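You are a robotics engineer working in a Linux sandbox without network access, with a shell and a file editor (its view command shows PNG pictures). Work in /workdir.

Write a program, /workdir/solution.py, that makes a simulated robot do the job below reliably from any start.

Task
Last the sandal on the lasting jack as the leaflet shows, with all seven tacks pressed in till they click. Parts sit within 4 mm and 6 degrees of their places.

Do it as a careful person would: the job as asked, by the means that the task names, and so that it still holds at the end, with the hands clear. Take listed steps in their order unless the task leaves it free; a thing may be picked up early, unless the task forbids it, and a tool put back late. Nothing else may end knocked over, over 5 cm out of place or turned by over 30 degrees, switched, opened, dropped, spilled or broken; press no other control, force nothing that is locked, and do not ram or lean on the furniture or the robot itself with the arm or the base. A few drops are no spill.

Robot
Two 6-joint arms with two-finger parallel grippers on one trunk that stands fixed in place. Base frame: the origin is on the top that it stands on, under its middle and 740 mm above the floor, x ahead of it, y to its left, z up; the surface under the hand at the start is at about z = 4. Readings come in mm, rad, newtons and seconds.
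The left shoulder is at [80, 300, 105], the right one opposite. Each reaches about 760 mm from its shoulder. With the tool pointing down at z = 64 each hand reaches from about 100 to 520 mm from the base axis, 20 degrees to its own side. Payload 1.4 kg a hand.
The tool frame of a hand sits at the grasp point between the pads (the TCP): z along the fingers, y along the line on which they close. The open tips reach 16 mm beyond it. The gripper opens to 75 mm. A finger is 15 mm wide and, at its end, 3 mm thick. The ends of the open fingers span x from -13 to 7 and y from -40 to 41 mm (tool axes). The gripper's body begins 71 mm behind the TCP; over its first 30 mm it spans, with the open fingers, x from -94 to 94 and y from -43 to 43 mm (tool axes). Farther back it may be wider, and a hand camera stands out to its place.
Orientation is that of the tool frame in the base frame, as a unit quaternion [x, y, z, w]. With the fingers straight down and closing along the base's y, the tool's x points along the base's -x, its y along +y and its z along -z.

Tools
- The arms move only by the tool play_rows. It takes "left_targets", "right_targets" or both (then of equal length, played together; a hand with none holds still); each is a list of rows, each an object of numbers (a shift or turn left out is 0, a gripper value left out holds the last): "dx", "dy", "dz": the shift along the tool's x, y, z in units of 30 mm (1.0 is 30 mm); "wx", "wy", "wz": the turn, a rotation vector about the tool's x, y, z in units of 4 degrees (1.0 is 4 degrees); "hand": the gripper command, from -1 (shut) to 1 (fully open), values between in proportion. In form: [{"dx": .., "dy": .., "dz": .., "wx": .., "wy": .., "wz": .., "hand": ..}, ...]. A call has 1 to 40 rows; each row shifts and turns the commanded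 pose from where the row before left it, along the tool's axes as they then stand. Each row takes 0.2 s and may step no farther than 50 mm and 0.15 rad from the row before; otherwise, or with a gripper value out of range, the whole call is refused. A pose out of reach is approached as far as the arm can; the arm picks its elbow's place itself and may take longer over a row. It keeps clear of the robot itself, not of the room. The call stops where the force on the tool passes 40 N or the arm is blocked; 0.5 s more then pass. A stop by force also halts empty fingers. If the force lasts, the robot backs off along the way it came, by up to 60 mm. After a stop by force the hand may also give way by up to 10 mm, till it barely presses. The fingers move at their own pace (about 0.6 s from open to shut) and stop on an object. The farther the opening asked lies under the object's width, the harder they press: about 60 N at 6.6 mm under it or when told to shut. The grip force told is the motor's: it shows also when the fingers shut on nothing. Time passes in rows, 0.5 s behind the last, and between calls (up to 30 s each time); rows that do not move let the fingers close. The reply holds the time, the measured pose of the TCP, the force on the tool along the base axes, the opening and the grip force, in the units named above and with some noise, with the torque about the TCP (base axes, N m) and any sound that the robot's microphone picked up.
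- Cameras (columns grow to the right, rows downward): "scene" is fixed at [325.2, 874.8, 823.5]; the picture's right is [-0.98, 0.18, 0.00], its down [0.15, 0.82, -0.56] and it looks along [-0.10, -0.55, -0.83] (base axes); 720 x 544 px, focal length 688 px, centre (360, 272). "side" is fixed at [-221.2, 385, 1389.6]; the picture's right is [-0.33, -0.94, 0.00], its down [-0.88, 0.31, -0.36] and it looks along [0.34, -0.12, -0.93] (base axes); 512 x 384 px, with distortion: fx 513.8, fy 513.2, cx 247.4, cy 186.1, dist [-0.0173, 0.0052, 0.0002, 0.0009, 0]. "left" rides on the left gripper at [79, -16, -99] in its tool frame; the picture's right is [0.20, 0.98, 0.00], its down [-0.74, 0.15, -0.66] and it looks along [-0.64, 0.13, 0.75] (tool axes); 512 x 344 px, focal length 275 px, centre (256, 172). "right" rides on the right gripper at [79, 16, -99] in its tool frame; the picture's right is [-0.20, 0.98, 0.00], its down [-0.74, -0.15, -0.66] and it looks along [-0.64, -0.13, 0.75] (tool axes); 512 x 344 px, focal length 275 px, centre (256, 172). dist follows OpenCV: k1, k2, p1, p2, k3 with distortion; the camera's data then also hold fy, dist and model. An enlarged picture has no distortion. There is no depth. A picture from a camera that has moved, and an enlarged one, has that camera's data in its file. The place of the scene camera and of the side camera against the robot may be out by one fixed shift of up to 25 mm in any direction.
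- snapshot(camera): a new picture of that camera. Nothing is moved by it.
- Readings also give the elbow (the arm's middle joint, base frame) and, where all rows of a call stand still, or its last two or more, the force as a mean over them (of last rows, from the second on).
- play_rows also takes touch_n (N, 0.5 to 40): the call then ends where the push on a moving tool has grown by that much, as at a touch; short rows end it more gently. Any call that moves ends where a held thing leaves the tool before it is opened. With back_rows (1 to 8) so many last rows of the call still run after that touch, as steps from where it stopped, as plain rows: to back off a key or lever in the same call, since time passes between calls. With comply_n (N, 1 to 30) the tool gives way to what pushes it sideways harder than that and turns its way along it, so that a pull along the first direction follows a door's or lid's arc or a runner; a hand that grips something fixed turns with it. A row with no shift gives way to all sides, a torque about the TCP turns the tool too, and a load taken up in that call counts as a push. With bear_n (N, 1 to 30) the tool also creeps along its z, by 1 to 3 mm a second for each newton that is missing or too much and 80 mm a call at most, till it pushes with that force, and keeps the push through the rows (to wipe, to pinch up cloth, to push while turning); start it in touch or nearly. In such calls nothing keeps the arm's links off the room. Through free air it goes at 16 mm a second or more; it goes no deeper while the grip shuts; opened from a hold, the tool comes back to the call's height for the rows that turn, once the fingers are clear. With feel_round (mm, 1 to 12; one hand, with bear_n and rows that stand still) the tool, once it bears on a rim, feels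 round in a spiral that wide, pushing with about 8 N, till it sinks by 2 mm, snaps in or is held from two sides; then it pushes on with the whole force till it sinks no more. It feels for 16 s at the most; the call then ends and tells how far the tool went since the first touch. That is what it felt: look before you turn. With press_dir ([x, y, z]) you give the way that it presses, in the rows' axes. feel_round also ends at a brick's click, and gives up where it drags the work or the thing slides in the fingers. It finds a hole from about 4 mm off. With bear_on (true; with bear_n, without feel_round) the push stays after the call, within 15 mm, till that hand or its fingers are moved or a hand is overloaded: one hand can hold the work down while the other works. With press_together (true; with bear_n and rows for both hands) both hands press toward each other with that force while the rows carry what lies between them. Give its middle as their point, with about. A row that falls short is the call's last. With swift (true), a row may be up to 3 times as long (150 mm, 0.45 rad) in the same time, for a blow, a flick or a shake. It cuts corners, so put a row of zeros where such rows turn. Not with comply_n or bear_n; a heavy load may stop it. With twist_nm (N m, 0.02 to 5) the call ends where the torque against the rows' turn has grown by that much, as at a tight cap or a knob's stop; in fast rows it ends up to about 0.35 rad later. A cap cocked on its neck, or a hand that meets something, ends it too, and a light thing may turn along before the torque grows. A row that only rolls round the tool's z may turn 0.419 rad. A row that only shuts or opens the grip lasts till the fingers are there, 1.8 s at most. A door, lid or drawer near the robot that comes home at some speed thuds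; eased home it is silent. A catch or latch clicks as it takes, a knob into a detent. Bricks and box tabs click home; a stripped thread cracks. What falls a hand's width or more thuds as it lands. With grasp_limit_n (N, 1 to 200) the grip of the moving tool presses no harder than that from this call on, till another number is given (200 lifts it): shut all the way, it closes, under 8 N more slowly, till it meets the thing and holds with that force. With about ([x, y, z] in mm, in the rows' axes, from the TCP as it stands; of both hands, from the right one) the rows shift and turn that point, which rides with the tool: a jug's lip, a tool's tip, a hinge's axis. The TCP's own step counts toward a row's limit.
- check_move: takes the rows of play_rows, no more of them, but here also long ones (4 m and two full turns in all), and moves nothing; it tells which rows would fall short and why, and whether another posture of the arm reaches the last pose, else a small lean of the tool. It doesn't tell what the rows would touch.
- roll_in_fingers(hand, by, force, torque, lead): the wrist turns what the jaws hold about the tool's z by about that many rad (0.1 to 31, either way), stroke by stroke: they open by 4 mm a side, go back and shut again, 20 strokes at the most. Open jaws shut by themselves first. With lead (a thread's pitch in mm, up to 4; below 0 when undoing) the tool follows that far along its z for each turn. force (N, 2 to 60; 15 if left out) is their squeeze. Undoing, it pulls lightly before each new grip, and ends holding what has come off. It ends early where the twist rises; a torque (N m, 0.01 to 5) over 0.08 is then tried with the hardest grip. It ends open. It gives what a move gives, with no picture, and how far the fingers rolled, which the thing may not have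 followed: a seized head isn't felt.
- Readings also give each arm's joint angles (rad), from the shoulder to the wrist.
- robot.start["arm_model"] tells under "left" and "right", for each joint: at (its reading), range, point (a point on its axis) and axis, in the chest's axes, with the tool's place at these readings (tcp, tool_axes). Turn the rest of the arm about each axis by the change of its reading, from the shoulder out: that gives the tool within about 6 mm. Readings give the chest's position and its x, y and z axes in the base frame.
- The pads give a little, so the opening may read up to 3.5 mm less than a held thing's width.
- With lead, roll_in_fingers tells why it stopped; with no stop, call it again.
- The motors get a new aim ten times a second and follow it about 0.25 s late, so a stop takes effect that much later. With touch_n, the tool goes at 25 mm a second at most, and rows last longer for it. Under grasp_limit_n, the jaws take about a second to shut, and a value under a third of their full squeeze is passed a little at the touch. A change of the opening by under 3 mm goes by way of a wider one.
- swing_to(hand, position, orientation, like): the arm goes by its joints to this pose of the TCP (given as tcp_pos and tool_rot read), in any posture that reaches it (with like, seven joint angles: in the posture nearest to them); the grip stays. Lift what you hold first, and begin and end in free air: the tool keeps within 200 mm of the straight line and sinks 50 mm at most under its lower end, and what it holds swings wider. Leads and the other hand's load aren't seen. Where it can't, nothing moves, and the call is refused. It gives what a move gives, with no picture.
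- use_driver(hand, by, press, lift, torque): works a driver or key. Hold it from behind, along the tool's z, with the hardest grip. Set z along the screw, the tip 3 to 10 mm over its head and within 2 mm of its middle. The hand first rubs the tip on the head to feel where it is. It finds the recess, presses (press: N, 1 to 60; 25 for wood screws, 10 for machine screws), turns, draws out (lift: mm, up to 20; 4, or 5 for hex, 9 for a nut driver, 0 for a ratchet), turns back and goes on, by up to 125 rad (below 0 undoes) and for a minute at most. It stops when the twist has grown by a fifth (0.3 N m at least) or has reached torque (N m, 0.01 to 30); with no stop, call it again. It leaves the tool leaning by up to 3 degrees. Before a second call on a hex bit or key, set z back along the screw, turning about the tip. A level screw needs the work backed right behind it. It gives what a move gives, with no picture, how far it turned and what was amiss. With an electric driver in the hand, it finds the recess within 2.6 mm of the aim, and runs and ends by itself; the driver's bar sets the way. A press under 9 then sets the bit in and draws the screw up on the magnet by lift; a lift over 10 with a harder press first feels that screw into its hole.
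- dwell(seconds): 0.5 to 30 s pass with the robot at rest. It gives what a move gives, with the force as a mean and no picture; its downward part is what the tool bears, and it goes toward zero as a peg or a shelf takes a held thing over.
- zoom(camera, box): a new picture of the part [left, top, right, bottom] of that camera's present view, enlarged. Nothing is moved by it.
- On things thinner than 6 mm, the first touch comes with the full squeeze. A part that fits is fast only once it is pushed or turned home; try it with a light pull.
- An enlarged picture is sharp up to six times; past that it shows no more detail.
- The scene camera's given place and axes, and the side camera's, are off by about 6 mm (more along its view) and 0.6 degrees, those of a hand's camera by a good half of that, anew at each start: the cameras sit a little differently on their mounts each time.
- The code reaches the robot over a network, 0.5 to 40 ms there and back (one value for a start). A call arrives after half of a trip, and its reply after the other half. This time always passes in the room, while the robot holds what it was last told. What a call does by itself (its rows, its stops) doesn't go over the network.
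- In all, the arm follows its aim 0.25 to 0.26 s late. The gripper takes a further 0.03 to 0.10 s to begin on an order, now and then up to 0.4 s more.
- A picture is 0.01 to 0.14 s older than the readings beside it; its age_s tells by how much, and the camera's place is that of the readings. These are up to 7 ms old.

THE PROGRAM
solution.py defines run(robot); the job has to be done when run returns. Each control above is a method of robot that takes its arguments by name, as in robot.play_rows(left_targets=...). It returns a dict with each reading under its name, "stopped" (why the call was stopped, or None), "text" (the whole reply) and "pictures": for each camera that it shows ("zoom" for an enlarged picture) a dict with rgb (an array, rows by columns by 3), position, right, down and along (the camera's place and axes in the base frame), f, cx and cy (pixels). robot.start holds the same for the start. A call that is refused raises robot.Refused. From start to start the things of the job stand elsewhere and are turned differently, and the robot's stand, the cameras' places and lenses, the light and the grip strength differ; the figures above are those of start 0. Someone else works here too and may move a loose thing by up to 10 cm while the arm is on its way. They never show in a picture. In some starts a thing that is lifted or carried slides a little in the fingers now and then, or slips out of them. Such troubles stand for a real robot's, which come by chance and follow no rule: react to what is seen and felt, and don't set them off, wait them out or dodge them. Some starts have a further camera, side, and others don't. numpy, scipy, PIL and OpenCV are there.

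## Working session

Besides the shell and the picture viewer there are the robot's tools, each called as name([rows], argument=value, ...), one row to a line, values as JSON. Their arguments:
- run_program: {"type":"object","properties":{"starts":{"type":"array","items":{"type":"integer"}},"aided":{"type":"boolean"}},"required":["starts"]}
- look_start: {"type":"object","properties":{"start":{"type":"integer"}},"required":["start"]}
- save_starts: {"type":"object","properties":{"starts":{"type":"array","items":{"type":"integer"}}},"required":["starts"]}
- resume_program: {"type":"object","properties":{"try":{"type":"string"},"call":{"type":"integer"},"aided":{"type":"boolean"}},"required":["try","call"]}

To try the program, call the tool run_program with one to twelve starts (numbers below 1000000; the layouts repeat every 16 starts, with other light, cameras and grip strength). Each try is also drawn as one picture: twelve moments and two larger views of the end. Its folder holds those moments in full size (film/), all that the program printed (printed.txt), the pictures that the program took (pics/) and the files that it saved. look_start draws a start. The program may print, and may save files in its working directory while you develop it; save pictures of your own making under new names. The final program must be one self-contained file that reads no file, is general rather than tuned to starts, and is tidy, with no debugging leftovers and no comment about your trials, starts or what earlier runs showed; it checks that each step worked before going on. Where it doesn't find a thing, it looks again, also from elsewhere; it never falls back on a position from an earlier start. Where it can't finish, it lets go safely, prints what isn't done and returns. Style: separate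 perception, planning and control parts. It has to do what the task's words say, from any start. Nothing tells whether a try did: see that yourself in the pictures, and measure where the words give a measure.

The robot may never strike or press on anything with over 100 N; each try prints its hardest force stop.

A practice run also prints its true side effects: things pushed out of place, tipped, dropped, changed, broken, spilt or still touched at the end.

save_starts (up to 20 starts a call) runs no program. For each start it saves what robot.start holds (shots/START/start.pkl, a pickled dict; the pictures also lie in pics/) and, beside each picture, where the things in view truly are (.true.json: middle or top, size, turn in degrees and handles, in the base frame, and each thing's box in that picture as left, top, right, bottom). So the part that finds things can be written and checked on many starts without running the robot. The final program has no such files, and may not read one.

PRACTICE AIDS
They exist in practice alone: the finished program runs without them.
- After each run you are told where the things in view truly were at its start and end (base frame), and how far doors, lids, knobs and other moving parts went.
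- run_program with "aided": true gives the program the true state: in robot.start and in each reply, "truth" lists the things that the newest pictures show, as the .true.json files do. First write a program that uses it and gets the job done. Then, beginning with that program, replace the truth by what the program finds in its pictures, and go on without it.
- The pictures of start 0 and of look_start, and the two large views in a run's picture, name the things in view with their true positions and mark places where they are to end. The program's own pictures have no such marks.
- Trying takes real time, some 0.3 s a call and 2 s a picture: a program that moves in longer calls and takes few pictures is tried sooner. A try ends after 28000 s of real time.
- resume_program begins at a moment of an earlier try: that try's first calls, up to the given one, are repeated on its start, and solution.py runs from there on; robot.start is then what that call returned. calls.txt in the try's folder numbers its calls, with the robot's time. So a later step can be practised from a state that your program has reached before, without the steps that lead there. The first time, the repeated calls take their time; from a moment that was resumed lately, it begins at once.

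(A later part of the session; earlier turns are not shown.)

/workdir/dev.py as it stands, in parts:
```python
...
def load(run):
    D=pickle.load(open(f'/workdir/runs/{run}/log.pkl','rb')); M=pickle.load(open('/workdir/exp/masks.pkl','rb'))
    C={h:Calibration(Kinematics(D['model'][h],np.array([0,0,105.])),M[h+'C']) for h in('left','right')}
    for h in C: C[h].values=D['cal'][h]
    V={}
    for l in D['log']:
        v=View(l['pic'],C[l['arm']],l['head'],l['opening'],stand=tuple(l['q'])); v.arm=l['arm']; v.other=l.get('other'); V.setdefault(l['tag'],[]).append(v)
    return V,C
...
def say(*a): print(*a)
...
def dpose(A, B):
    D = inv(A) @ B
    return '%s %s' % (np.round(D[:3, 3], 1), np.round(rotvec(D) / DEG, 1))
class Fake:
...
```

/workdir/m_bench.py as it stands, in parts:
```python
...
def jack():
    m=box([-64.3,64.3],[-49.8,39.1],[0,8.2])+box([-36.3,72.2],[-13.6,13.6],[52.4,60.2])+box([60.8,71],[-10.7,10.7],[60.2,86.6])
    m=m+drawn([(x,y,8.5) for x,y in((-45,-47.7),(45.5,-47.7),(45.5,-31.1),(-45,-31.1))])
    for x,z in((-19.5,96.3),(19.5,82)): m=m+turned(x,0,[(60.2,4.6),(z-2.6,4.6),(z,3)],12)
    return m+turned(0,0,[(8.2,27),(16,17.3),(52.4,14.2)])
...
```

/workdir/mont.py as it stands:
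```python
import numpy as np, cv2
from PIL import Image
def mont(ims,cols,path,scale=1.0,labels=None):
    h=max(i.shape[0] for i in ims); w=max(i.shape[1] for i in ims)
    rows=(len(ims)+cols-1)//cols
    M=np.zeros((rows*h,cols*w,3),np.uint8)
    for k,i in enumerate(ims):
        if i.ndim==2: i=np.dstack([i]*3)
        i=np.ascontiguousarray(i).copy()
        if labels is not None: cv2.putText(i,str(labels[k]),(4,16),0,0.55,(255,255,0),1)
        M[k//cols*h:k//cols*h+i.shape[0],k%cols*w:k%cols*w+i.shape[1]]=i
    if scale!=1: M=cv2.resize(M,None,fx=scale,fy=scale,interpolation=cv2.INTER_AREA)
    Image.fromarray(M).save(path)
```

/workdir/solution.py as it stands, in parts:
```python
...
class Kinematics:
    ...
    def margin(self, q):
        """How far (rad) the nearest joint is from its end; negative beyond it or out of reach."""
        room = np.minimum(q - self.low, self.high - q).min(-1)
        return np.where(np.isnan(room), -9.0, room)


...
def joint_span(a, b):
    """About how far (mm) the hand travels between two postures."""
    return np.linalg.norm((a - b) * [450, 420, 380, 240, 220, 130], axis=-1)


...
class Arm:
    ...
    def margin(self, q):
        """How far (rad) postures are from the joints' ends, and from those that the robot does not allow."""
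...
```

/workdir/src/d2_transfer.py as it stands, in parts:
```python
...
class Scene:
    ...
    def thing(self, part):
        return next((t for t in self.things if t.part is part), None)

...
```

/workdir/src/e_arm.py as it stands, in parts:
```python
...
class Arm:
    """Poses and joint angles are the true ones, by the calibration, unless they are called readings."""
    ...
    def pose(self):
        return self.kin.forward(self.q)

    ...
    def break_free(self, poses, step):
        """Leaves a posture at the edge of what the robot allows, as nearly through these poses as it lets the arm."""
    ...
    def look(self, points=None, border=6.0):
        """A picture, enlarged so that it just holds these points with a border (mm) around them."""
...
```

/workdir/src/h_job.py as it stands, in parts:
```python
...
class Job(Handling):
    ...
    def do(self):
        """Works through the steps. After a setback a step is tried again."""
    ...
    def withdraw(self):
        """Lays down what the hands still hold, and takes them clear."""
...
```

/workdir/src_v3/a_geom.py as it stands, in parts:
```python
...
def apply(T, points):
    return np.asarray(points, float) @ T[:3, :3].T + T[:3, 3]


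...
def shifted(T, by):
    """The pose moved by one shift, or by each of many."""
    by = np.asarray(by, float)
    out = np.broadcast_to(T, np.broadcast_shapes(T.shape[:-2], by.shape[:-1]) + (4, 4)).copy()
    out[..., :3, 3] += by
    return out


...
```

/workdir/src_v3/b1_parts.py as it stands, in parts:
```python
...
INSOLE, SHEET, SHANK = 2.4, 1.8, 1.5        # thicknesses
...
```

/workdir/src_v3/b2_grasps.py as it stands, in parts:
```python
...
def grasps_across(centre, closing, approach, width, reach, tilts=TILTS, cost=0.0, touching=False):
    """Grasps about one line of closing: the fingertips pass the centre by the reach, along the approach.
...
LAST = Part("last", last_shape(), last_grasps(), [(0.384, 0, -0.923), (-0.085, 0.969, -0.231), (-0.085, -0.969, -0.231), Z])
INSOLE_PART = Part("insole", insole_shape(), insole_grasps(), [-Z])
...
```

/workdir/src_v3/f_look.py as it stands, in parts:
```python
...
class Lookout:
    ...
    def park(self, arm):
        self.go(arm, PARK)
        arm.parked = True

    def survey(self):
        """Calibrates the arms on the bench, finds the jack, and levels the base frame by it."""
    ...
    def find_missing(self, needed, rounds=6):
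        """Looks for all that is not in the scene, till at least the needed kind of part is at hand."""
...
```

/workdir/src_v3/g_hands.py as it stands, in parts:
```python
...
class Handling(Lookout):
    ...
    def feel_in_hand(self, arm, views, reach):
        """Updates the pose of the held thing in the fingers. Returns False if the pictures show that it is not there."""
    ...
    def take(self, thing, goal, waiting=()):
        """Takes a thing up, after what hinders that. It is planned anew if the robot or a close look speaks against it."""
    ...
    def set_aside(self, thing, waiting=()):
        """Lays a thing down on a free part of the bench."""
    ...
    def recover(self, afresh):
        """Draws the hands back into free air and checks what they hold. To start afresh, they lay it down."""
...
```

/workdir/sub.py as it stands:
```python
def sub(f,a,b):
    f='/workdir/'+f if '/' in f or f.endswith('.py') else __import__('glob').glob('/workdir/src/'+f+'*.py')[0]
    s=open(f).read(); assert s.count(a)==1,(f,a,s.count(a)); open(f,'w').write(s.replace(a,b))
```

View /tmp/c.png

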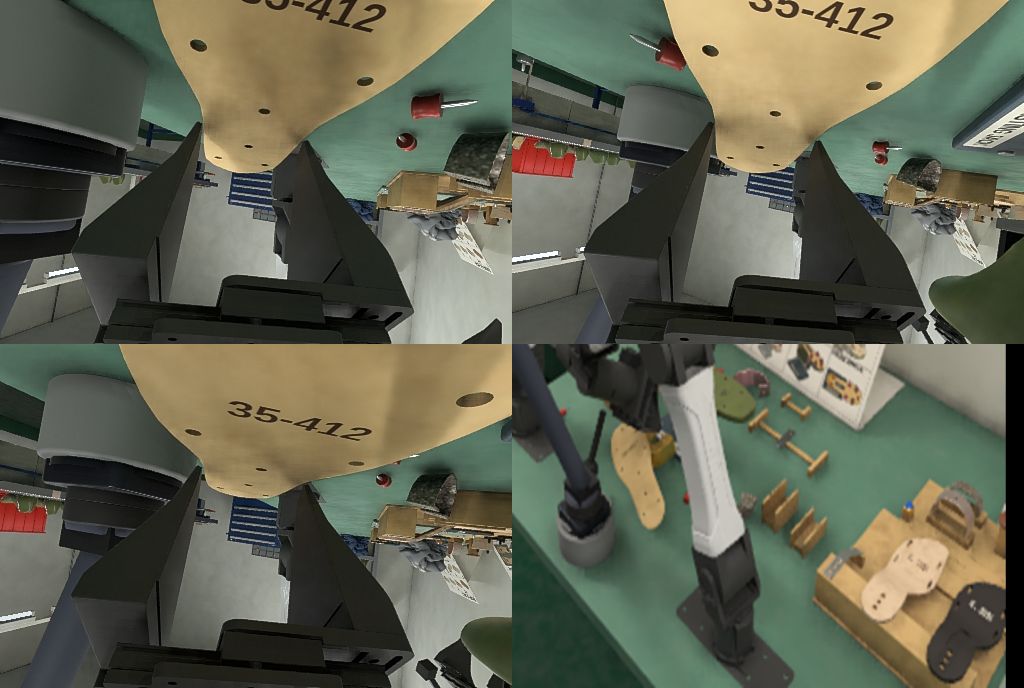

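```bash
cd /workdir && cat m_flip.py | head -40; cat build.py
```

```text
def main(job):
    job.survey()
    steps = Job.steps_left
    Job.steps_left = lambda self: [s for s in steps(self) if s[1] is None and s[0] in (LAST, INSOLE_PART)]
    job.do()
    for k in range(4):
        try:
            job.take_bearings(min(k, 1))
            if not job.scene.thing(SHANK_PART): job.find_missing(SHANK_PART)
            shank = job.scene.thing(SHANK_PART)
            if shank in job.scene.lying() and shank.pose[2, 2] < 0: break
            say("STEP HARNESS FLIP")
            job.lay_down(job.fetch(shank, turning_site(job.scene, shank, SHANK_PART.grounded(SHANK_PART.rests[0] @ SHANK_OVER))))
            job.seek_again(shank)
            print("harness: up", round(shank.pose[2, 2], 2), shank in job.scene.things)
            break
        except Trouble as t:
            say("TROUBLE harness", t); print("harness:", t)
    Job.steps_left = lambda self: [s for s in steps(self) if s[1] is None and s[0] in (LAST, INSOLE_PART, SHANK_PART)]
    Job.MOST_TRIES = 6
    job.do(); job.withdraw(); say("DONE"); print("DONE")
"""python build.py [final] [main=file] [resume=path]"""
import sys,glob,re
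A=dict(a.split('=') if '=' in a else (a,1) for a in sys.argv[1:])
src=''.join(open(f).read() for f in sorted(glob.glob('/workdir/src/*.py')))
if 'final' in A:
    src=''.join(l for l in src.splitlines(True) if not l.rstrip().endswith('#D'))
else:
    src+=open('/workdir/devwrap.py').read()+'\nRESUME=%r\n'%A.get('resume')+(open(A['main']).read() if 'main' in A else 'def main(job):\n    if job.scene.jack is None: job.survey()\n    job.do(); job.withdraw(); say("DONE"); print("DONE")\n')
compile(src,'solution.py','exec'); open('/workdir/solution.py','w').write(src); print(len(src.splitlines()),'lines')
```

```bash
cd /workdir && python - <<'E'
from sub import sub
sub('b2','''    grasps = grasps_across((86, 0, 0), Y, -Z, 52.2, INSOLE, cost=2.0, touching=True)
''','''    grasps = []
    for x, width, cost in ((98, 54.4, 2.0), (86, 52.2, 2.6)):
        grasps += grasps_across((x, 0, 0), Y, -Z, width, INSOLE, cost=cost, touching=True)
''')
sub('e_','''        step, self.trail = 14 if slowly else 26 if self.held and self.held.part is LAST else 43, []
''','''        wary = self.held and (self.held.part is LAST or self.held.part is INSOLE_PART and self.grasp.touching)
        step, self.trail = 14 if slowly else 26 if wary else 43, []
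''')
E
cat > m_flat.py <<'E'
FORCE = [25]
_grip = Arm.grip
def _grip2(self, opening, force=200): return _grip(self, opening, FORCE[0] if force == 25 else force)
def main(job):
    job.survey()
    if job.scene.jack[1, 3] > 250:
        job.do(); job.withdraw(); say("DONE"); print("DONE"); return
    Arm.grip = _grip2
    steps = Job.steps_left
    Job.steps_left = lambda self: [s for s in steps(self) if s[1] is None and s[0] in (LAST,)]
    job.do()
    for force in (25, 25, 55, 25, 55):
        try:
            FORCE[0] = force
            if not job.scene.thing(INSOLE_PART): job.find_missing(INSOLE_PART)
            ins = job.scene.thing(INSOLE_PART); ins.missed = []
            say("STEP HARNESS", force)
            job.take(ins, None)
            arm = next(a for a in job.arms if a.held)
            say("HARNESS held", force, arm.grasp.touching, arm.grasp.pose[:3, 3].round(), arm.grasp.pose[:3, 2].round(2), dpose(inv(arm.grasp.pose), arm.in_hand))
            job.park(arm)
            ok = job.feel_in_hand(arm, [arm.look(apply(ins.pose, ins.part.corners))], 4)
            say("HARNESS carried", ok, dpose(inv(arm.grasp.pose), arm.in_hand))
            job.set_aside(ins)
        except Trouble as t:
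            say("TROUBLE harness", t); print("harness:", force, t)
            with contextlib.suppress(Trouble): job.recover(True)
    Job.steps_left = lambda self: [s for s in steps(self) if s[1] is None and s[0] in (LAST, INSOLE_PART)]
    Job.MOST_TRIES = 4
    job.do(); job.withdraw(); say("DONE"); print("DONE")
E
python - <<'E'
from dev import *
r=Fake(sorted(os.listdir('shots'))[0]); job=Job(r)
a=job.arms[0]; p0=a.pose; a.break_free([a.pose,shifted(a.pose,20*Z),shifted(a.pose,20*Z)],8); print(dpose(p0,a.pose), r.calls, r.rows)
E
python build.py main=m_flat.py
```

```text
[  0.5  -0.2 -20. ] [ 0. -0.  0.] 2 6
3776 lines
```

run_program(starts=[144,146,148,151])

```text
start 144: the program ran to its end; ended at 1843 s after 1303 calls; force stops 0; side effects: none; picture: runs/064_start144/film.png
truly, at the start (base frame, mm): flat-soled last middle [423.0, 427.0, 56.0], turned -90.0 degrees; punched insole middle [409.0, 143.0, 15.0], turned -91.0 degrees; short shank middle [487.0, 153.0, 1.0], turned 178.0 degrees; pink vamp strap middle [187.0, 234.0, 16.0], turned -170.0 degrees; glitter toe band middle [216.0, 133.0, 16.0], turned 78.0 degrees; gold heel piece middle [266.0, 633.0, 14.0], turned 97.0 degrees; lasting tack middle [245.0, 572.0, 6.0], turned 172.0 degrees; lasting tack middle [361.0, 388.0, 6.0], turned -168.0 degrees; lasting tack middle [136.0, 432.0, 6.0], turned 115.0 degrees; lasting tack middle [161.0, 206.0, 6.0], turned -71.0 degrees; lasting tack middle [59.0, 505.0, 6.0], turned -9.0 degrees; lasting tack middle [508.0, 376.0, 6.0], turned 19.0 degrees; lasting tack middle [198.0, 614.0, 6.0], turned 56.0 degrees; left slotted sole middle [311.0, -265.0, 33.0], turned 0.0 degrees; padded heel pin middle [498.0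, -246.0, 33.0], turned 0.0 degrees; pegged heel middle [495.0, -318.0, 26.0], turned 0.0 degrees
truly, at the end (base frame, mm): flat-soled last middle [278.0, 272.0, 103.0], turned -90.0 degrees; punched insole middle [277.0, 272.0, 137.0], turned -90.0 degrees; short shank middle [278.0, 299.0, 140.0], turned -90.0 degrees; pink vamp strap middle [277.0, 244.0, 114.0], turned -90.0 degrees; glitter toe band middle [278.0, 199.0, 122.0], turned -90.0 degrees; gold heel piece middle [278.0, 363.0, 126.0], turned -90.0 degrees; lasting tack middle [302.0, 200.0, 139.0], turned 54.0 degrees; lasting tack middle [254.0, 200.0, 139.0], turned 105.0 degrees; lasting tack middle [251.0, 245.0, 140.0], turned 45.0 degrees; lasting tack middle [278.0, 174.0, 137.0], turned 102.0 degrees; lasting tack middle [294.0, 351.0, 140.0], turned 54.0 degrees; lasting tack middle [262.0, 351.0, 140.0], turned 56.0 degrees; lasting tack middle [305.0, 245.0, 139.0], turned 110.0 degrees; pegged heel middle [495.0, -542.0, 26.0], turned 0.0 degrees; heel tip middle [495.0, -390.0, 13.0], turned 0.0 degrees; sandal leaflet middle [642.0, -430.0, 133.0], turned -90.0 degrees
Setback: the tack is not held as it should be.
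Setback: 'x' must be finite, check for nan or inf values.
Setback: the tack does not go in.
Setback: the tack does not go in.
Setback: 'x' must be finite, check for nan or inf values.
Setback: 'x' must be finite, check for nan or inf values.
Setback: 'x' must be finite, check for nan or inf values.
Setback: 'x' must be finite, check for nan or inf values.
Setback: 'x' must be finite, check for nan or inf values.
Setback: 'x' must be finite, check for nan or inf values.
Setback: 'x' must be finite, check for nan or inf values.
Setback: 'x' must be finite, check for nan or inf values.
Setback: 'x' must be finite, check for nan or inf values.
Setback: 'x' must be finite, check for nan or inf values.
Setback: 'x' must be finite, check for nan or inf values.
Setback: 'x' must be finite, check for nan or inf values.
Setback: 'x' must be finite, check for nan or inf values.
Setback: 'x' must be finite, check for nan or inf values.
Setback: 'x' must be finite, check for nan or inf values.
Setback: 'x' must be finite, check for nan or inf values.
Setback: 'x' must be finite, check for nan or inf values.
Setback: 'x' must be finite, check for nan or inf values.
Setback: 'x' must be finite, check for nan or inf values.
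Setback: 'x' must be finite, check for nan or inf values.
Setback: 'x' must be finite, check for nan or inf values.
DONE

start 146: the program ran to its end; ended at 469 s after 241 calls; force stops 0; side effects: none; picture: runs/064_start146/film.png
truly, at the start (base frame, mm): flat-soled last middle [423.0, 127.0, 56.0], turned -90.0 degrees; punched insole middle [413.0, -143.0, 15.0], turned -90.0 degrees; short shank middle [499.0, -163.0, 1.0], turned -156.0 degrees; pink vamp strap middle [367.0, 88.0, 17.0], turned 22.0 degrees; glitter toe band middle [125.0, -108.0, 16.0], turned 66.0 degrees; gold heel piece middle [145.0, 32.0, 14.0], turned -105.0 degrees; lasting tack middle [346.0, -87.0, 6.0], turned 18.0 degrees; lasting tack middle [210.0, -99.0, 6.0], turned 26.0 degrees; lasting tack middle [181.0, 302.0, 6.0], turned -167.0 degrees; lasting tack middle [510.0, 169.0, 6.0], turned -107.0 degrees; lasting tack middle [518.0, -29.0, 6.0], turned 117.0 degrees; lasting tack middle [189.0, 106.0, 6.0], turned 90.0 degrees; lasting tack middle [332.0, 315.0, 6.0], turned -172.0 degrees; jewel stud middle [438.0, -394.0, 22.0], turned 0.0 degrees; bent shank middle [258.0, -372.0, 35.0], turned 0.0 degrees; tall silver strap middle [470.0, -462.0, 34.0], turned 0.0 degrees
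truly, at the end (base frame, mm): flat-soled last middle [278.0, -28.0, 103.0], turned -90.0 degrees; punched insole middle [278.0, -28.0, 137.0], turned -90.0 degrees; short shank middle [499.0, -163.0, 1.0], turned -156.0 degrees; pink vamp strap middle [367.0, 88.0, 17.0], turned 22.0 degrees; glitter toe band middle [125.0, -108.0, 16.0], turned 66.0 degrees; gold heel piece middle [145.0, 32.0, 14.0], turned -105.0 degrees; lasting tack middle [346.0, -87.0, 6.0], turned 18.0 degrees; lasting tack middle [516.0, 262.0, 6.0], turned 31.0 degrees; lasting tack middle [181.0, 302.0, 6.0], turned -167.0 degrees; lasting tack middle [510.0, 169.0, 6.0], turned -107.0 degrees; lasting tack middle [518.0, -29.0, 6.0], turned 117.0 degrees; lasting tack middle [189.0, 106.0, 6.0], turned 90.0 degrees; lasting tack middle [332.0, 315.0, 6.0], turned -172.0 degrees; tall silver strap middle [470.0, -462.0, 34.0], turned 0.0 degrees; padded heel pin middle [498.0, -546.0, 33.0], turned 0.0 degrees; jewel stud middle [438.0, -394.0, 22.0], turned 0.0 degrees
harness: 25 no hand can get at the insole
harness: 25 no hand can get at the insole
harness: 55 no hand can get at the insole
harness: 25 no hand can get at the insole
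harness: 55 no hand can get at the insole
DONE

start 148: the program ran to its end; ended at 621 s after 301 calls; force stops 0; side effects: none; picture: runs/064_start148/film.png
truly, at the start (base frame, mm): flat-soled last middle [423.0, 227.0, 56.0], turned -90.0 degrees; punched insole middle [413.0, -43.0, 15.0], turned -90.0 degrees; short shank middle [477.0, -169.0, 1.0], turned 68.0 degrees; pink vamp strap middle [376.0, 207.0, 12.0], turned 168.0 degrees; glitter toe band middle [171.0, -52.0, 16.0], turned 126.0 degrees; gold heel piece middle [146.0, 153.0, 14.0], turned -95.0 degrees; lasting tack middle [247.0, 16.0, 6.0], turned 0.0 degrees; lasting tack middle [236.0, 89.0, 16.0], turned 97.0 degrees; lasting tack middle [330.0, 82.0, 6.0], turned 168.0 degrees; lasting tack middle [213.0, 412.0, 6.0], turned -24.0 degrees; lasting tack middle [344.0, 11.0, 6.0], turned -160.0 degrees; lasting tack middle [282.0, -8.0, 6.0], turned -23.0 degrees; lasting tack middle [180.0, 54.0, 6.0], turned 60.0 degrees; jewel stud middle [438.0, -294.0, 22.0], turned 0.0 degrees; tall silver strap middle [470.0, -362.0, 34.0], turned 0.0 degrees; left footbed middle [311.0, -354.0, 33.0], turned 0.0 degrees
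truly, at the end (base frame, mm): flat-soled last middle [278.0, 72.0, 103.0], turned -90.0 degrees; punched insole middle [278.0, 72.0, 137.0], turned -89.0 degrees; short shank middle [477.0, -169.0, 1.0], turned 68.0 degrees; pink vamp strap middle [376.0, 207.0, 12.0], turned 168.0 degrees; glitter toe band middle [171.0, -52.0, 16.0], turned 126.0 degrees; gold heel piece middle [146.0, 153.0, 14.0], turned -95.0 degrees; lasting tack middle [129.0, 19.0, 6.0], turned 11.0 degrees; lasting tack middle [502.0, 302.0, 6.0], turned 11.0 degrees; lasting tack middle [129.0, 80.0, 6.0], turned 170.0 degrees; lasting tack middle [213.0, 412.0, 6.0], turned -24.0 degrees; lasting tack middle [487.0, 100.0, 6.0], turned 151.0 degrees; lasting tack middle [514.0, 365.0, 6.0], turned 151.0 degrees; lasting tack middle [180.0, 54.0, 6.0], turned 60.0 degrees; padded heel pin middle [498.0, -446.0, 33.0], turned 0.0 degrees; tall silver strap middle [470.0, -362.0, 34.0], turned 0.0 degrees; heel tip middle [495.0, -590.0, 13.0], turned 0.0 degrees
harness: 25 no hand can get at the insole
harness: 25 no hand can get at the insole
harness: 55 no hand can get at the insole
harness: 25 no hand can get at the insole
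harness: 55 no hand can get at the insole
DONE

start 151: the program ran to its end; ended at 535 s after 258 calls; force stops 0; side effects: none; picture: runs/064_start151/film.png
truly, at the start (base frame, mm): flat-soled last middle [458.0, -125.0, 28.0], turned -108.0 degrees; punched insole middle [402.0, -144.0, 15.0], turned -89.0 degrees; short shank middle [428.0, -124.0, 16.0], turned 180.0 degrees; pink vamp strap middle [351.0, -193.0, 18.0], turned 1.0 degrees; glitter toe band middle [226.0, -153.0, 16.0], turned -159.0 degrees; gold heel piece middle [172.0, 26.0, 14.0], turned 8.0 degrees; lasting tack middle [185.0, -72.0, 6.0], turned -68.0 degrees; lasting tack middle [177.0, -148.0, 6.0], turned 22.0 degrees; lasting tack middle [78.0, 112.0, 6.0], turned 24.0 degrees; lasting tack middle [450.0, 103.0, 6.0], turned 68.0 degrees; lasting tack middle [138.0, 264.0, 6.0], turned -89.0 degrees; lasting tack middle [410.0, 246.0, 6.0], turned -102.0 degrees; lasting tack middle [379.0, 53.0, 6.0], turned 88.0 degrees; jewel stud middle [438.0, -394.0, 22.0], turned 0.0 degrees; bent shank middle [258.0, -372.0, 35.0], turned 0.0 degrees; tall silver strap middle [470.0, -462.0, 34.0], turned 0.0 degrees
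truly, at the end (base frame, mm): flat-soled last middle [277.0, -28.0, 103.0], turned -91.0 degrees; punched insole middle [278.0, -28.0, 137.0], turned -91.0 degrees; short shank middle [458.0, -141.0, 1.0], turned -125.0 degrees; pink vamp strap middle [467.0, 24.0, 12.0], turned -121.0 degrees; glitter toe band middle [226.0, -153.0, 16.0], turned -159.0 degrees; gold heel piece middle [143.0, 21.0, 14.0], turned 99.0 degrees; lasting tack middle [185.0, -72.0, 6.0], turned -68.0 degrees; lasting tack middle [177.0, -148.0, 6.0], turned 22.0 degrees; lasting tack middle [78.0, 112.0, 6.0], turned 24.0 degrees; lasting tack middle [450.0, 103.0, 6.0], turned 68.0 degrees; lasting tack middle [138.0, 264.0, 6.0], turned -89.0 degrees; lasting tack middle [410.0, 246.0, 6.0], turned -102.0 degrees; lasting tack middle [379.0, 53.0, 6.0], turned 88.0 degrees; tall silver strap middle [470.0, -462.0, 34.0], turned 0.0 degrees; padded heel pin middle [498.0, -546.0, 33.0], turned 0.0 degrees; left footbed middle [311.0, -454.0, 33.0], turned 0.0 degrees
harness: 25 the insole is not held as it should be
harness: 25 no hand can get at the insole
harness: 55 the insole is not where it was
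harness: 55 the left arm was stopped: stopped in row 1 (left hand): the held thing left the tool; the commanded pose is now the measured one
DONE
```

```bash
cd /workdir && python build.py final; grep -A26 -m2 "BUG" runs/064_start144/printed.txt | grep -v '\^\^\|~~' | cut -c1-150 | tail -22; grep -A40 "BUG" runs/064_start144/printed.txt | grep -o "in [a-z_]*$" | sort | uniq -c; grep -h "HARNESS [hc]\|shut insole\|PICK insole\|in hand insole\|TROUBLE" runs/064_start151/printed.txt | cut -c1-140 | head -30; grep -n "^def plan_handover" -A34 src/d2_transfer.py | cut -d- -f2-
```

```text
3612 lines
639:def plan_handover(scene, thing, holds, finals):
    """Where to hold the thing up for the other hand: (cost, the first hold, the thing's pose), or None."""
    part = thing.part
    turns = Rotation.random(1500, random_state=CHANCE).as_matrix()
    middles = CHANCE.uniform([250, -70, 210], [400, 70, 330], (len(turns), 3))
    poses = np.array([pose(middle - R @ part.centre, R) for middle, R in zip(middles, turns)])
    first, second = costs_of(holds, poses), costs_of(finals, poses)
    pairs = []
    for a, b in itertools.product(range(len(holds)), range(len(finals))):
        costs = first[:, a] + second[:, b]
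        if holds[a].arm is not finals[b].arm and np.isfinite(costs.min()):
            pairs.append((costs.min(), a, b, costs))

    @functools.lru_cache(None)
    def giving(a):
        return Obstacles(hand_clouds(holds[a].arm, holds[a].grasp.pose, holds[a].grasp.width + 12), -1e4)

    fixed = scene.hard_clouds([thing])
    around = Obstacles(fixed + scene.soft_clouds([thing]))
    for _, a, b, costs in sorted(pairs, key=lambda pair: pair[0])[:600]:
        hold, final = holds[a], finals[b]
        if giving(a).hand_room(final.grasp.pose[None], final.grasp.width + 12, final.arm.balls)[0] < 2:
            continue
        for n in np.argsort(costs)[:3]:
            tool = poses[n] @ hold.grasp.pose
            q = hold.arm.kin.inverse(np.array([tool, shifted(tool, -40 * tool[:3, 2])]))
            if not np.isfinite(costs[n]) or hold.arm.margin(q).min() < LEAST_MARGIN:
                continue
            if posture_room(hold.arm, q, hold.grasp.width, around, apply(inv(hold.grasp.pose), part.sketch)).min() < 15:
                continue
            if handover_site(part, poses[n], hold.arm, q[0], hold.grasp, fixed).work(final.arm, final.grasp):
                return costs[n], hold, poses[n]
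    return None
```

```bash
cd /workdir && ls runs/064_start144; L=$(grep -l BUG runs/064_start144/*.* | head -1); echo $L; grep -B4 -A30 "BUG" $L | grep -v '\^\^\|~~' | cut -c1-150 | tail -60 | head -34; grep -A40 "BUG" $L | grep -o "in [a-z_]*$" | sort | uniq -c; grep -ah "HARNESS [hc]\|shut insole\|in hand insole\|TROUBLE" runs/064_start151/$(basename $L) | cut -c1-140 | head -24
```

```text
calls.txt
ck
film
film.png
log.txt
o
pics
printed.txt
servo.pkl
solution.py
views.pkl
runs/064_start144/log.txt
  File "solution.py", line 1870, in best
    self.known[arm, k] = self.work(arm, self.grasps[k], self.rough[arm][:, k])
  File "solution.py", line 1893, in work
    found = self.along(arm, grasp, self.ways[k], rough[k])
--
 865 1174s cpu165|   inspected 0.73 1.81 | 0.82 1.97 w0.79 [86.1  0.1  5.1] [-3.6 -0.7 -0.1]
 865 1174s cpu165|   audit shank 0.38 (0.38383426507896273, 1.418212655232015)
 865 1174s cpu165| STEP toe band None 19
 865 1174s cpu165|   verdict [179.  54.]
 865 1174s cpu166| TROUBLE BUG Traceback (most recent call last):
  File "solution.py", line 3638, in do
    self.do_step(*self.steps_left()[0])
  File "solution.py", line 3619, in do_step
    mount(self.scene.thing(part))
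  File "solution.py", line 3456, in mount_piece
    self.hang(thing)
  File "solution.py", line 3413, in hang
    work = self.fetch(thing, goal_site(self.scene, thing, place))
  File "solution.py", line 3142, in fetch
    self.take(thing, goal)
  File "solution.py", line 3011, in take
    work = (len(thing.missed) < 4 or thing.lowest > 40) and plan_pick(self.scene, thing, goal)
  File "solution.py", line 2303, in plan_pick
    change = plan_change_of_hold(scene, thing, holds, goal)
  File "solution.py", line 2279, in plan_change_of_hold
    holds, finals = thinned(holds), thinned(goal.all(scene.arms))
  File "solution.py", line 1875, in all
    works = [self.best(arm, k) for arm in arms for k in np.flatnonzero(np.isfinite(self.bounds(arm) + own))]
  File "solution.py", line 1870, in best
    self.known[arm, k] = self.work(arm, self.grasps[k], self.rough[arm][:, k])
  File "solution.py", line 1893, in work
    found = self.along(arm, grasp, self.ways[k], rough[k])
--
 869 1180s cpu167|   inspected 0.74 1.82 | 0.80 1.99 w0.71 [85.8  0.1  4.9] [-2.4 -0.9  0. ]
     22 in all
     22 in along
     22 in best
     22 in do
     22 in do_step
     22 in fetch
     22 in hand_room
     22 in hang
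     22 in mount_piece
     22 in plan_change_of_hold
     22 in plan_pick
     22 in posture_room
     22 in take
     22 in way_in
     22 in work
 153  341s cpu101|   shut insole 0.0 0.1 for 52.2 [-2.   0.3 -3.6] [-0.1 -0.7  0.3]
 161  359s cpu102| TROUBLE harness the insole is not held as it should be
 175  392s cpu108| TROUBLE harness no hand can get at the insole
 185  416s cpu109| TROUBLE harness the insole is not where it was
 196  433s cpu110|   shut insole 53.7 25.3 for 54.7 [-0.7  1.4  0.3] [-0.7  0.2  0.4]
 198  435s cpu110|   in hand insole 0.53 0.8 [-0.3  0.1  0.4] [-1.  -0.3  1. ]
 198  435s cpu110| HARNESS held 25 True [91.  0. 13.] [ 0.71  0.   -0.71] [-0.9 -1.8 -0.6] [-1.  -0.5  1. ]
 200  442s cpu110|   in hand insole 0.54 0.82 [ 0.1  0.4 -0.1] [-0.3  0.1  0.3]
 200  442s cpu110| HARNESS carried True [-0.8 -1.9 -0.5] [-1.3 -0.3  1.3]
 218  469s cpu111| TROUBLE harness the left arm was stopped: stopped in row 1 (left hand): the held thing left the tool; the commanded pose 
 229  486s cpu112|   shut insole 53.5 54.3 for 54.7 [-1.6  0.7  0.2] [-0.1  0.4 -0.5]
 231  488s cpu112|   in hand insole 0.69 0.47 [1.1 0.1 0.1] [-0.7  0.1 -0.1]
```

```bash
cd /workdir && python - <<'E'
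from sub import sub
sub('e_','margin = np.minimum(margin, joint_span(q, barred) / 200 - 0.1)','margin = np.fmin(margin, joint_span(q, barred) / 200 - 0.1)')
E
python build.py final && cp solution.py solution_final_v4.py && python - <<'E'
import numpy as np,pickle,glob,solution as S
class R: start=pickle.load(open(sorted(glob.glob('shots/*/start.pkl'))[0],'rb'))
a=S.Arm(R,'left'); a.barred=[a.q+0.5]; print(a.margin(np.array([a.q,a.q*np.nan])), a.margin(a.q*np.nan))
E
grep -c "#D\|say(\|checkpoint" solution.py
```

```text
3612 lines
[ 0.18476905 -9.        ] -9.0
0
```

run_program(starts=[160,161,162,163,164,165])

```text
start 160: the program ran to its end; ended at 1762 s after 1350 calls; force stops 0; side effects: none; picture: runs/065_start160/film.png
truly, at the start (base frame, mm): flat-soled last middle [423.0, 427.0, 56.0], turned -90.0 degrees; punched insole middle [409.0, 143.0, 15.0], turned -91.0 degrees; short shank middle [487.0, 153.0, 1.0], turned 178.0 degrees; pink vamp strap middle [187.0, 234.0, 16.0], turned -170.0 degrees; glitter toe band middle [216.0, 133.0, 16.0], turned 78.0 degrees; gold heel piece middle [266.0, 633.0, 14.0], turned 97.0 degrees; lasting tack middle [245.0, 572.0, 6.0], turned 172.0 degrees; lasting tack middle [361.0, 388.0, 6.0], turned -168.0 degrees; lasting tack middle [136.0, 432.0, 6.0], turned 115.0 degrees; lasting tack middle [161.0, 206.0, 6.0], turned -71.0 degrees; lasting tack middle [59.0, 505.0, 6.0], turned -9.0 degrees; lasting tack middle [508.0, 376.0, 6.0], turned 19.0 degrees; lasting tack middle [198.0, 614.0, 6.0], turned 56.0 degrees; left slotted sole middle [311.0, -265.0, 33.0], turned 0.0 degrees; padded heel pin middle [498.0, -246.0, 33.0], turned 0.0 degrees; pegged heel middle [495.0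, -318.0, 26.0], turned 0.0 degrees
truly, at the end (base frame, mm): flat-soled last middle [278.0, 272.0, 103.0], turned -90.0 degrees; punched insole middle [277.0, 272.0, 137.0], turned -90.0 degrees; short shank middle [278.0, 299.0, 140.0], turned -90.0 degrees; pink vamp strap middle [278.0, 244.0, 114.0], turned -90.0 degrees; glitter toe band middle [278.0, 200.0, 122.0], turned -90.0 degrees; gold heel piece middle [278.0, 364.0, 126.0], turned -91.0 degrees; lasting tack middle [302.0, 200.0, 139.0], turned 35.0 degrees; lasting tack middle [254.0, 200.0, 139.0], turned 79.0 degrees; lasting tack middle [305.0, 245.0, 139.0], turned 32.0 degrees; lasting tack middle [294.0, 351.0, 140.0], turned 123.0 degrees; lasting tack middle [278.0, 174.0, 138.0], turned 35.0 degrees; lasting tack middle [262.0, 351.0, 140.0], turned 83.0 degrees; lasting tack middle [251.0, 245.0, 140.0], turned 35.0 degrees; pegged heel middle [495.0, -542.0, 26.0], turned 0.0 degrees; heel tip middle [495.0, -390.0, 13.0], turned 0.0 degrees; right slotted sole middle [311.0, -595.0, 33.0], turned 0.0 degrees
Setback: the left arm was stopped: stopped in row 7 (left hand): the held thing left the tool; the commanded pose is now the measured one.
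Setback: the left arm was stopped: stopped in row 8 (left hand): the held thing left the tool; the commanded pose is now the measured one.
A thud was heard while the left arm moved.
Setback: the tack does not go in.
Setback: the tack does not go in.
Setback: the left arm may not go so near the robot.
Setback: the place for the tack is not where it was.
Setback: the tack is not where it was.

start 161: the program ran to its end; ended at 1134 s after 741 calls; force stops 0; side effects: none; picture: runs/065_start161/film.png
truly, at the start (base frame, mm): flat-soled last middle [373.0, 177.0, 56.0], turned -90.0 degrees; punched insole middle [367.0, -91.0, 15.0], turned -92.0 degrees; short shank middle [256.0, -132.0, 1.0], turned -35.0 degrees; pink vamp strap middle [276.0, -283.0, 20.0], turned -86.0 degrees; glitter toe band middle [283.0, 25.0, 21.0], turned -164.0 degrees; gold heel piece middle [149.0, 357.0, 14.0], turned -177.0 degrees; lasting tack middle [454.0, 202.0, 6.0], turned 164.0 degrees; lasting tack middle [129.0, 75.0, 6.0], turned 5.0 degrees; lasting tack middle [289.0, 177.0, 6.0], turned 165.0 degrees; lasting tack middle [220.0, 314.0, 6.0], turned 106.0 degrees; lasting tack middle [449.0, 153.0, 6.0], turned 43.0 degrees; lasting tack middle [91.0, 81.0, 6.0], turned -156.0 degrees; lasting tack middle [174.0, -73.0, 6.0], turned -165.0 degrees; jewel stud middle [388.0, -344.0, 22.0], turned 0.0 degrees; tall silver strap middle [420.0, -412.0, 34.0], turned 0.0 degrees; low glitter strap middle [474.0, -412.0, 25.0], turned 0.0 degrees
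truly, at the end (base frame, mm): flat-soled last middle [228.0, 22.0, 103.0], turned -90.0 degrees; punched insole middle [228.0, 22.0, 137.0], turned -90.0 degrees; short shank middle [228.0, 49.0, 140.0], turned -90.0 degrees; pink vamp strap middle [228.0, -6.0, 114.0], turned -90.0 degrees; glitter toe band middle [227.0, -50.0, 122.0], turned -90.0 degrees; gold heel piece middle [228.0, 114.0, 126.0], turned -90.0 degrees; lasting tack middle [201.0, -5.0, 139.0], turned 13.0 degrees; lasting tack middle [252.0, -50.0, 139.0], turned -152.0 degrees; lasting tack middle [212.0, 101.0, 140.0], turned 1.0 degrees; lasting tack middle [255.0, -5.0, 139.0], turned 47.0 degrees; lasting tack middle [228.0, -76.0, 137.0], turned -166.0 degrees; lasting tack middle [244.0, 101.0, 140.0], turned 33.0 degrees; lasting tack middle [204.0, -50.0, 139.0], turned 102.0 degrees; tall silver strap middle [420.0, -412.0, 34.0], turned 0.0 degrees; low glitter strap middle [474.0, -412.0, 25.0], turned 0.0 degrees; left slotted sole middle [261.0, -515.0, 33.0], turned 0.0 degrees
Setback: the tack is not where it was.

start 162: the program ran to its end; ended at 1127 s after 769 calls; force stops 0; side effects: none; picture: runs/065_start162/film.png
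truly, at the start (base frame, mm): flat-soled last middle [423.0, 127.0, 56.0], turned -90.0 degrees; punched insole middle [413.0, -143.0, 15.0], turned -90.0 degrees; short shank middle [499.0, -163.0, 1.0], turned -156.0 degrees; pink vamp strap middle [367.0, 88.0, 17.0], turned 22.0 degrees; glitter toe band middle [125.0, -108.0, 16.0], turned 66.0 degrees; gold heel piece middle [145.0, 32.0, 14.0], turned -105.0 degrees; lasting tack middle [346.0, -87.0, 6.0], turned 18.0 degrees; lasting tack middle [210.0, -99.0, 6.0], turned 26.0 degrees; lasting tack middle [181.0, 302.0, 6.0], turned -167.0 degrees; lasting tack middle [510.0, 169.0, 6.0], turned -107.0 degrees; lasting tack middle [518.0, -29.0, 6.0], turned 117.0 degrees; lasting tack middle [189.0, 106.0, 6.0], turned 90.0 degrees; lasting tack middle [332.0, 315.0, 6.0], turned -172.0 degrees; jewel stud middle [438.0, -394.0, 22.0], turned 0.0 degrees; bent shank middle [258.0, -372.0, 35.0], turned 0.0 degrees; tall silver strap middle [470.0, -462.0, 34.0], turned 0.0 degrees
truly, at the end (base frame, mm): flat-soled last middle [278.0, -28.0, 103.0], turned -90.0 degrees; punched insole middle [278.0, -28.0, 137.0], turned -90.0 degrees; short shank middle [278.0, -1.0, 140.0], turned -90.0 degrees; pink vamp strap middle [279.0, -54.0, 114.0], turned -90.0 degrees; glitter toe band middle [277.0, -101.0, 122.0], turned -90.0 degrees; gold heel piece middle [276.0, 63.0, 126.0], turned -86.0 degrees; lasting tack middle [254.0, -100.0, 139.0], turned -172.0 degrees; lasting tack middle [294.0, 51.0, 141.0], turned -34.0 degrees; lasting tack middle [305.0, -55.0, 139.0], turned -8.0 degrees; lasting tack middle [262.0, 51.0, 140.0], turned 92.0 degrees; lasting tack middle [278.0, -126.0, 138.0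], turned 103.0 degrees; lasting tack middle [302.0, -100.0, 140.0], turned 31.0 degrees; lasting tack middle [251.0, -55.0, 139.0], turned -1.0 degrees; tall silver strap middle [470.0, -462.0, 34.0], turned 0.0 degrees; padded heel pin middle [498.0, -546.0, 33.0], turned 0.0 degrees; jewel stud middle [438.0, -394.0, 22.0], turned 0.0 degrees

start 163: the program ran to its end; ended at 1297 s after 849 calls; force stops 0; side effects: none; picture: runs/065_start163/film.png
truly, at the start (base frame, mm): flat-soled last middle [511.0, 134.0, 29.0], turned -100.0 degrees; punched insole middle [413.0, -143.0, 15.0], turned -90.0 degrees; short shank middle [439.0, -190.0, 18.0], turned -177.0 degrees; pink vamp strap middle [169.0, -192.0, 12.0], turned 23.0 degrees; glitter toe band middle [341.0, -93.0, 16.0], turned -10.0 degrees; gold heel piece middle [356.0, 270.0, 14.0], turned -70.0 degrees; lasting tack middle [364.0, 32.0, 6.0], turned -87.0 degrees; lasting tack middle [102.0, 148.0, 6.0], turned -72.0 degrees; lasting tack middle [94.0, -86.0, 6.0], turned 79.0 degrees; lasting tack middle [164.0, 216.0, 6.0], turned -109.0 degrees; lasting tack middle [147.0, 112.0, 6.0], turned -97.0 degrees; lasting tack middle [284.0, -82.0, 6.0], turned 96.0 degrees; lasting tack middle [136.0, 15.0, 6.0], turned -73.0 degrees; jewel stud middle [438.0, -394.0, 22.0], turned 0.0 degrees; bent shank middle [258.0, -372.0, 35.0], turned 0.0 degrees; tall silver strap middle [470.0, -462.0, 34.0], turned 0.0 degrees
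truly, at the end (base frame, mm): flat-soled last middle [277.0, -28.0, 103.0], turned -91.0 degrees; punched insole middle [277.0, -27.0, 137.0], turned -91.0 degrees; short shank middle [278.0, -1.0, 140.0], turned -91.0 degrees; pink vamp strap middle [277.0, -55.0, 114.0], turned -91.0 degrees; glitter toe band middle [277.0, -100.0, 122.0], turned -91.0 degrees; gold heel piece middle [278.0, 63.0, 126.0], turned -90.0 degrees; lasting tack middle [262.0, 51.0, 140.0], turned 83.0 degrees; lasting tack middle [253.0, -100.0, 139.0], turned 48.0 degrees; lasting tack middle [304.0, -55.0, 139.0], turned 42.0 degrees; lasting tack middle [276.0, -126.0, 137.0], turned 125.0 degrees; lasting tack middle [250.0, -55.0, 140.0], turned 92.0 degrees; lasting tack middle [301.0, -100.0, 139.0], turned -34.0 degrees; lasting tack middle [294.0, 51.0, 140.0], turned 34.0 degrees; tall silver strap middle [470.0, -462.0, 34.0], turned 0.0 degrees; padded heel pin middle [498.0, -546.0, 33.0], turned 0.0 degrees; left footbed middle [311.0, -454.0, 33.0], turned 0.0 degrees
Setback: the shank is not where it was.

start 164: the program ran to its end; ended at 1209 s after 792 calls; force stops 0; side effects: none; picture: runs/065_start164/film.png
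truly, at the start (base frame, mm): flat-soled last middle [423.0, 227.0, 56.0], turned -90.0 degrees; punched insole middle [413.0, -43.0, 15.0], turned -90.0 degrees; short shank middle [477.0, -169.0, 1.0], turned 68.0 degrees; pink vamp strap middle [376.0, 207.0, 12.0], turned 168.0 degrees; glitter toe band middle [171.0, -52.0, 16.0], turned 126.0 degrees; gold heel piece middle [146.0, 153.0, 14.0], turned -95.0 degrees; lasting tack middle [247.0, 16.0, 6.0], turned 0.0 degrees; lasting tack middle [236.0, 89.0, 16.0], turned 97.0 degrees; lasting tack middle [330.0, 82.0, 6.0], turned 168.0 degrees; lasting tack middle [213.0, 412.0, 6.0], turned -24.0 degrees; lasting tack middle [344.0, 11.0, 6.0], turned -160.0 degrees; lasting tack middle [282.0, -8.0, 6.0], turned -23.0 degrees; lasting tack middle [180.0, 54.0, 6.0], turned 60.0 degrees; jewel stud middle [438.0, -294.0, 22.0], turned 0.0 degrees; tall silver strap middle [470.0, -362.0, 34.0], turned 0.0 degrees; left footbed middle [311.0, -354.0, 33.0], turned 0.0 degrees
truly, at the end (base frame, mm): flat-soled last middle [278.0, 72.0, 103.0], turned -90.0 degrees; punched insole middle [277.0, 72.0, 137.0], turned -91.0 degrees; short shank middle [278.0, 99.0, 140.0], turned 89.0 degrees; pink vamp strap middle [277.0, 45.0, 114.0], turned -91.0 degrees; glitter toe band middle [277.0, 1.0, 122.0], turned -90.0 degrees; gold heel piece middle [277.0, 163.0, 126.0], turned -88.0 degrees; lasting tack middle [304.0, 45.0, 141.0], turned -168.0 degrees; lasting tack middle [301.0, 0.0, 139.0], turned 38.0 degrees; lasting tack middle [250.0, 45.0, 139.0], turned 6.0 degrees; lasting tack middle [262.0, 151.0, 140.0], turned 95.0 degrees; lasting tack middle [253.0, 0.0, 139.0], turned 170.0 degrees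; lasting tack middle [294.0, 151.0, 140.0], turned 7.0 degrees; lasting tack middle [277.0, -26.0, 137.0], turned -143.0 degrees; padded heel pin middle [498.0, -446.0, 33.0], turned 0.0 degrees; pegged heel middle [495.0, -518.0, 26.0], turned 0.0 degrees; left slotted sole middle [311.0, -465.0, 33.0], turned 0.0 degrees
Setback: the left arm finds no free route.
Setback: the left arm finds no free route.

start 165: the program ran to its end; ended at 1732 s after 1044 calls; force stops 0; side effects: none; picture: runs/065_start165/film.png
truly, at the start (base frame, mm): flat-soled last middle [343.0, -10.0, 27.0], turned -147.0 degrees; punched insole middle [420.0, -148.0, 15.0], turned -93.0 degrees; short shank middle [142.0, 38.0, 1.0], turned -40.0 degrees; pink vamp strap middle [90.0, -177.0, 31.0], turned -44.0 degrees; glitter toe band middle [161.0, -131.0, 16.0], turned 170.0 degrees; gold heel piece middle [65.0, 136.0, 14.0], turned 92.0 degrees; lasting tack middle [483.0, 277.0, 6.0], turned 125.0 degrees; lasting tack middle [350.0, 220.0, 6.0], turned 27.0 degrees; lasting tack middle [311.0, 299.0, 6.0], turned -120.0 degrees; lasting tack middle [456.0, 4.0, 6.0], turned -24.0 degrees; lasting tack middle [385.0, 211.0, 6.0], turned -19.0 degrees; lasting tack middle [248.0, -94.0, 6.0], turned 112.0 degrees; lasting tack middle [176.0, 97.0, 6.0], turned 109.0 degrees; jewel stud middle [438.0, -394.0, 22.0], turned 0.0 degrees; bent shank middle [258.0, -372.0, 35.0], turned 0.0 degrees; tall silver strap middle [470.0, -462.0, 34.0], turned 0.0 degrees
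truly, at the end (base frame, mm): flat-soled last middle [277.0, -28.0, 103.0], turned -91.0 degrees; punched insole middle [277.0, -28.0, 137.0], turned -91.0 degrees; short shank middle [277.0, -1.0, 140.0], turned -91.0 degrees; pink vamp strap middle [277.0, -55.0, 114.0], turned -89.0 degrees; glitter toe band middle [276.0, -100.0, 122.0], turned -91.0 degrees; gold heel piece middle [278.0, 63.0, 126.0], turned -92.0 degrees; lasting tack middle [252.0, -100.0, 139.0], turned 44.0 degrees; lasting tack middle [294.0, 51.0, 140.0], turned 10.0 degrees; lasting tack middle [304.0, -55.0, 140.0], turned -28.0 degrees; lasting tack middle [276.0, -126.0, 137.0], turned 169.0 degrees; lasting tack middle [262.0, 51.0, 140.0], turned 77.0 degrees; lasting tack middle [250.0, -55.0, 140.0], turned 169.0 degrees; lasting tack middle [300.0, -100.0, 139.0], turned 33.0 degrees; tall silver strap middle [470.0, -462.0, 34.0], turned 0.0 degrees; padded heel pin middle [498.0, -546.0, 33.0], turned 0.0 degrees; low glitter strap middle [524.0, -462.0, 25.0], turned 0.0 degrees
Setback: the last is not held as it should be.
Setback: the tack is not where it was.
Setback: the tack is not where it was.
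Setback: the place for the tack is not where it was.
Setback: no hand can get at the heel piece.
Setback: no hold on the heel piece suits its place.
Setback: the right hand is held up.
Setback: no hand can get at the tack.
Setback: the tack is not held as it should be.
```

```bash
cd /workdir && cmp solution.py solution_final_v4.py && python - <<'E'
import glob,os,cv2,numpy as np
tiles=[]
for d in ['063_start148','063_start149','063_start150']+['065_start%d'%n for n in range(160,166)]:
    fs=sorted(glob.glob('runs/'+d+'/pics/*.png'),key=lambda f:int(os.path.basename(f).split('_')[0]))
    for f in fs[-2:]:
        t=cv2.resize(cv2.imread(f),(512,344)); cv2.putText(t,d[4:],(5,20),0,0.6,(0,255,255),2); tiles.append(t)
while len(tiles)%4: tiles.append(tiles[0]*0)
cv2.imwrite('/tmp/e.png',np.vstack([np.hstack(tiles[i:i+4]) for i in range(0,len(tiles),4)]))
E
grep -n "open(\|pickle\|np.load\|truth" solution.py | head; grep -a "verdict \[.*\] \(True\|False\)" runs/064_start144/log.txt | cut -c1-80
```

```text
 733  984s cpu139|   verdict [2.4 1.4 5.5] False
 741 1000s cpu140|   verdict [0. 0. 0.] True
 788 1049s cpu144|   verdict [-1.7  1.  -0. ] True
 985 1338s cpu181|   verdict [-1.8  1.2 -0.3] True
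1053 1428s cpu197|   verdict [ 0.4 -0.3  0.1] True
1138 1557s cpu215|   verdict [-0.6 -0.3  0.2] True
1191 1642s cpu229|   verdict [-0.2  0.4  0.1] True
1282 1788s cpu253|   verdict [0.4 1.3 1.6] True
1297 1821s cpu256|   verdict [ 1.1 -0.3  0. ] True
```

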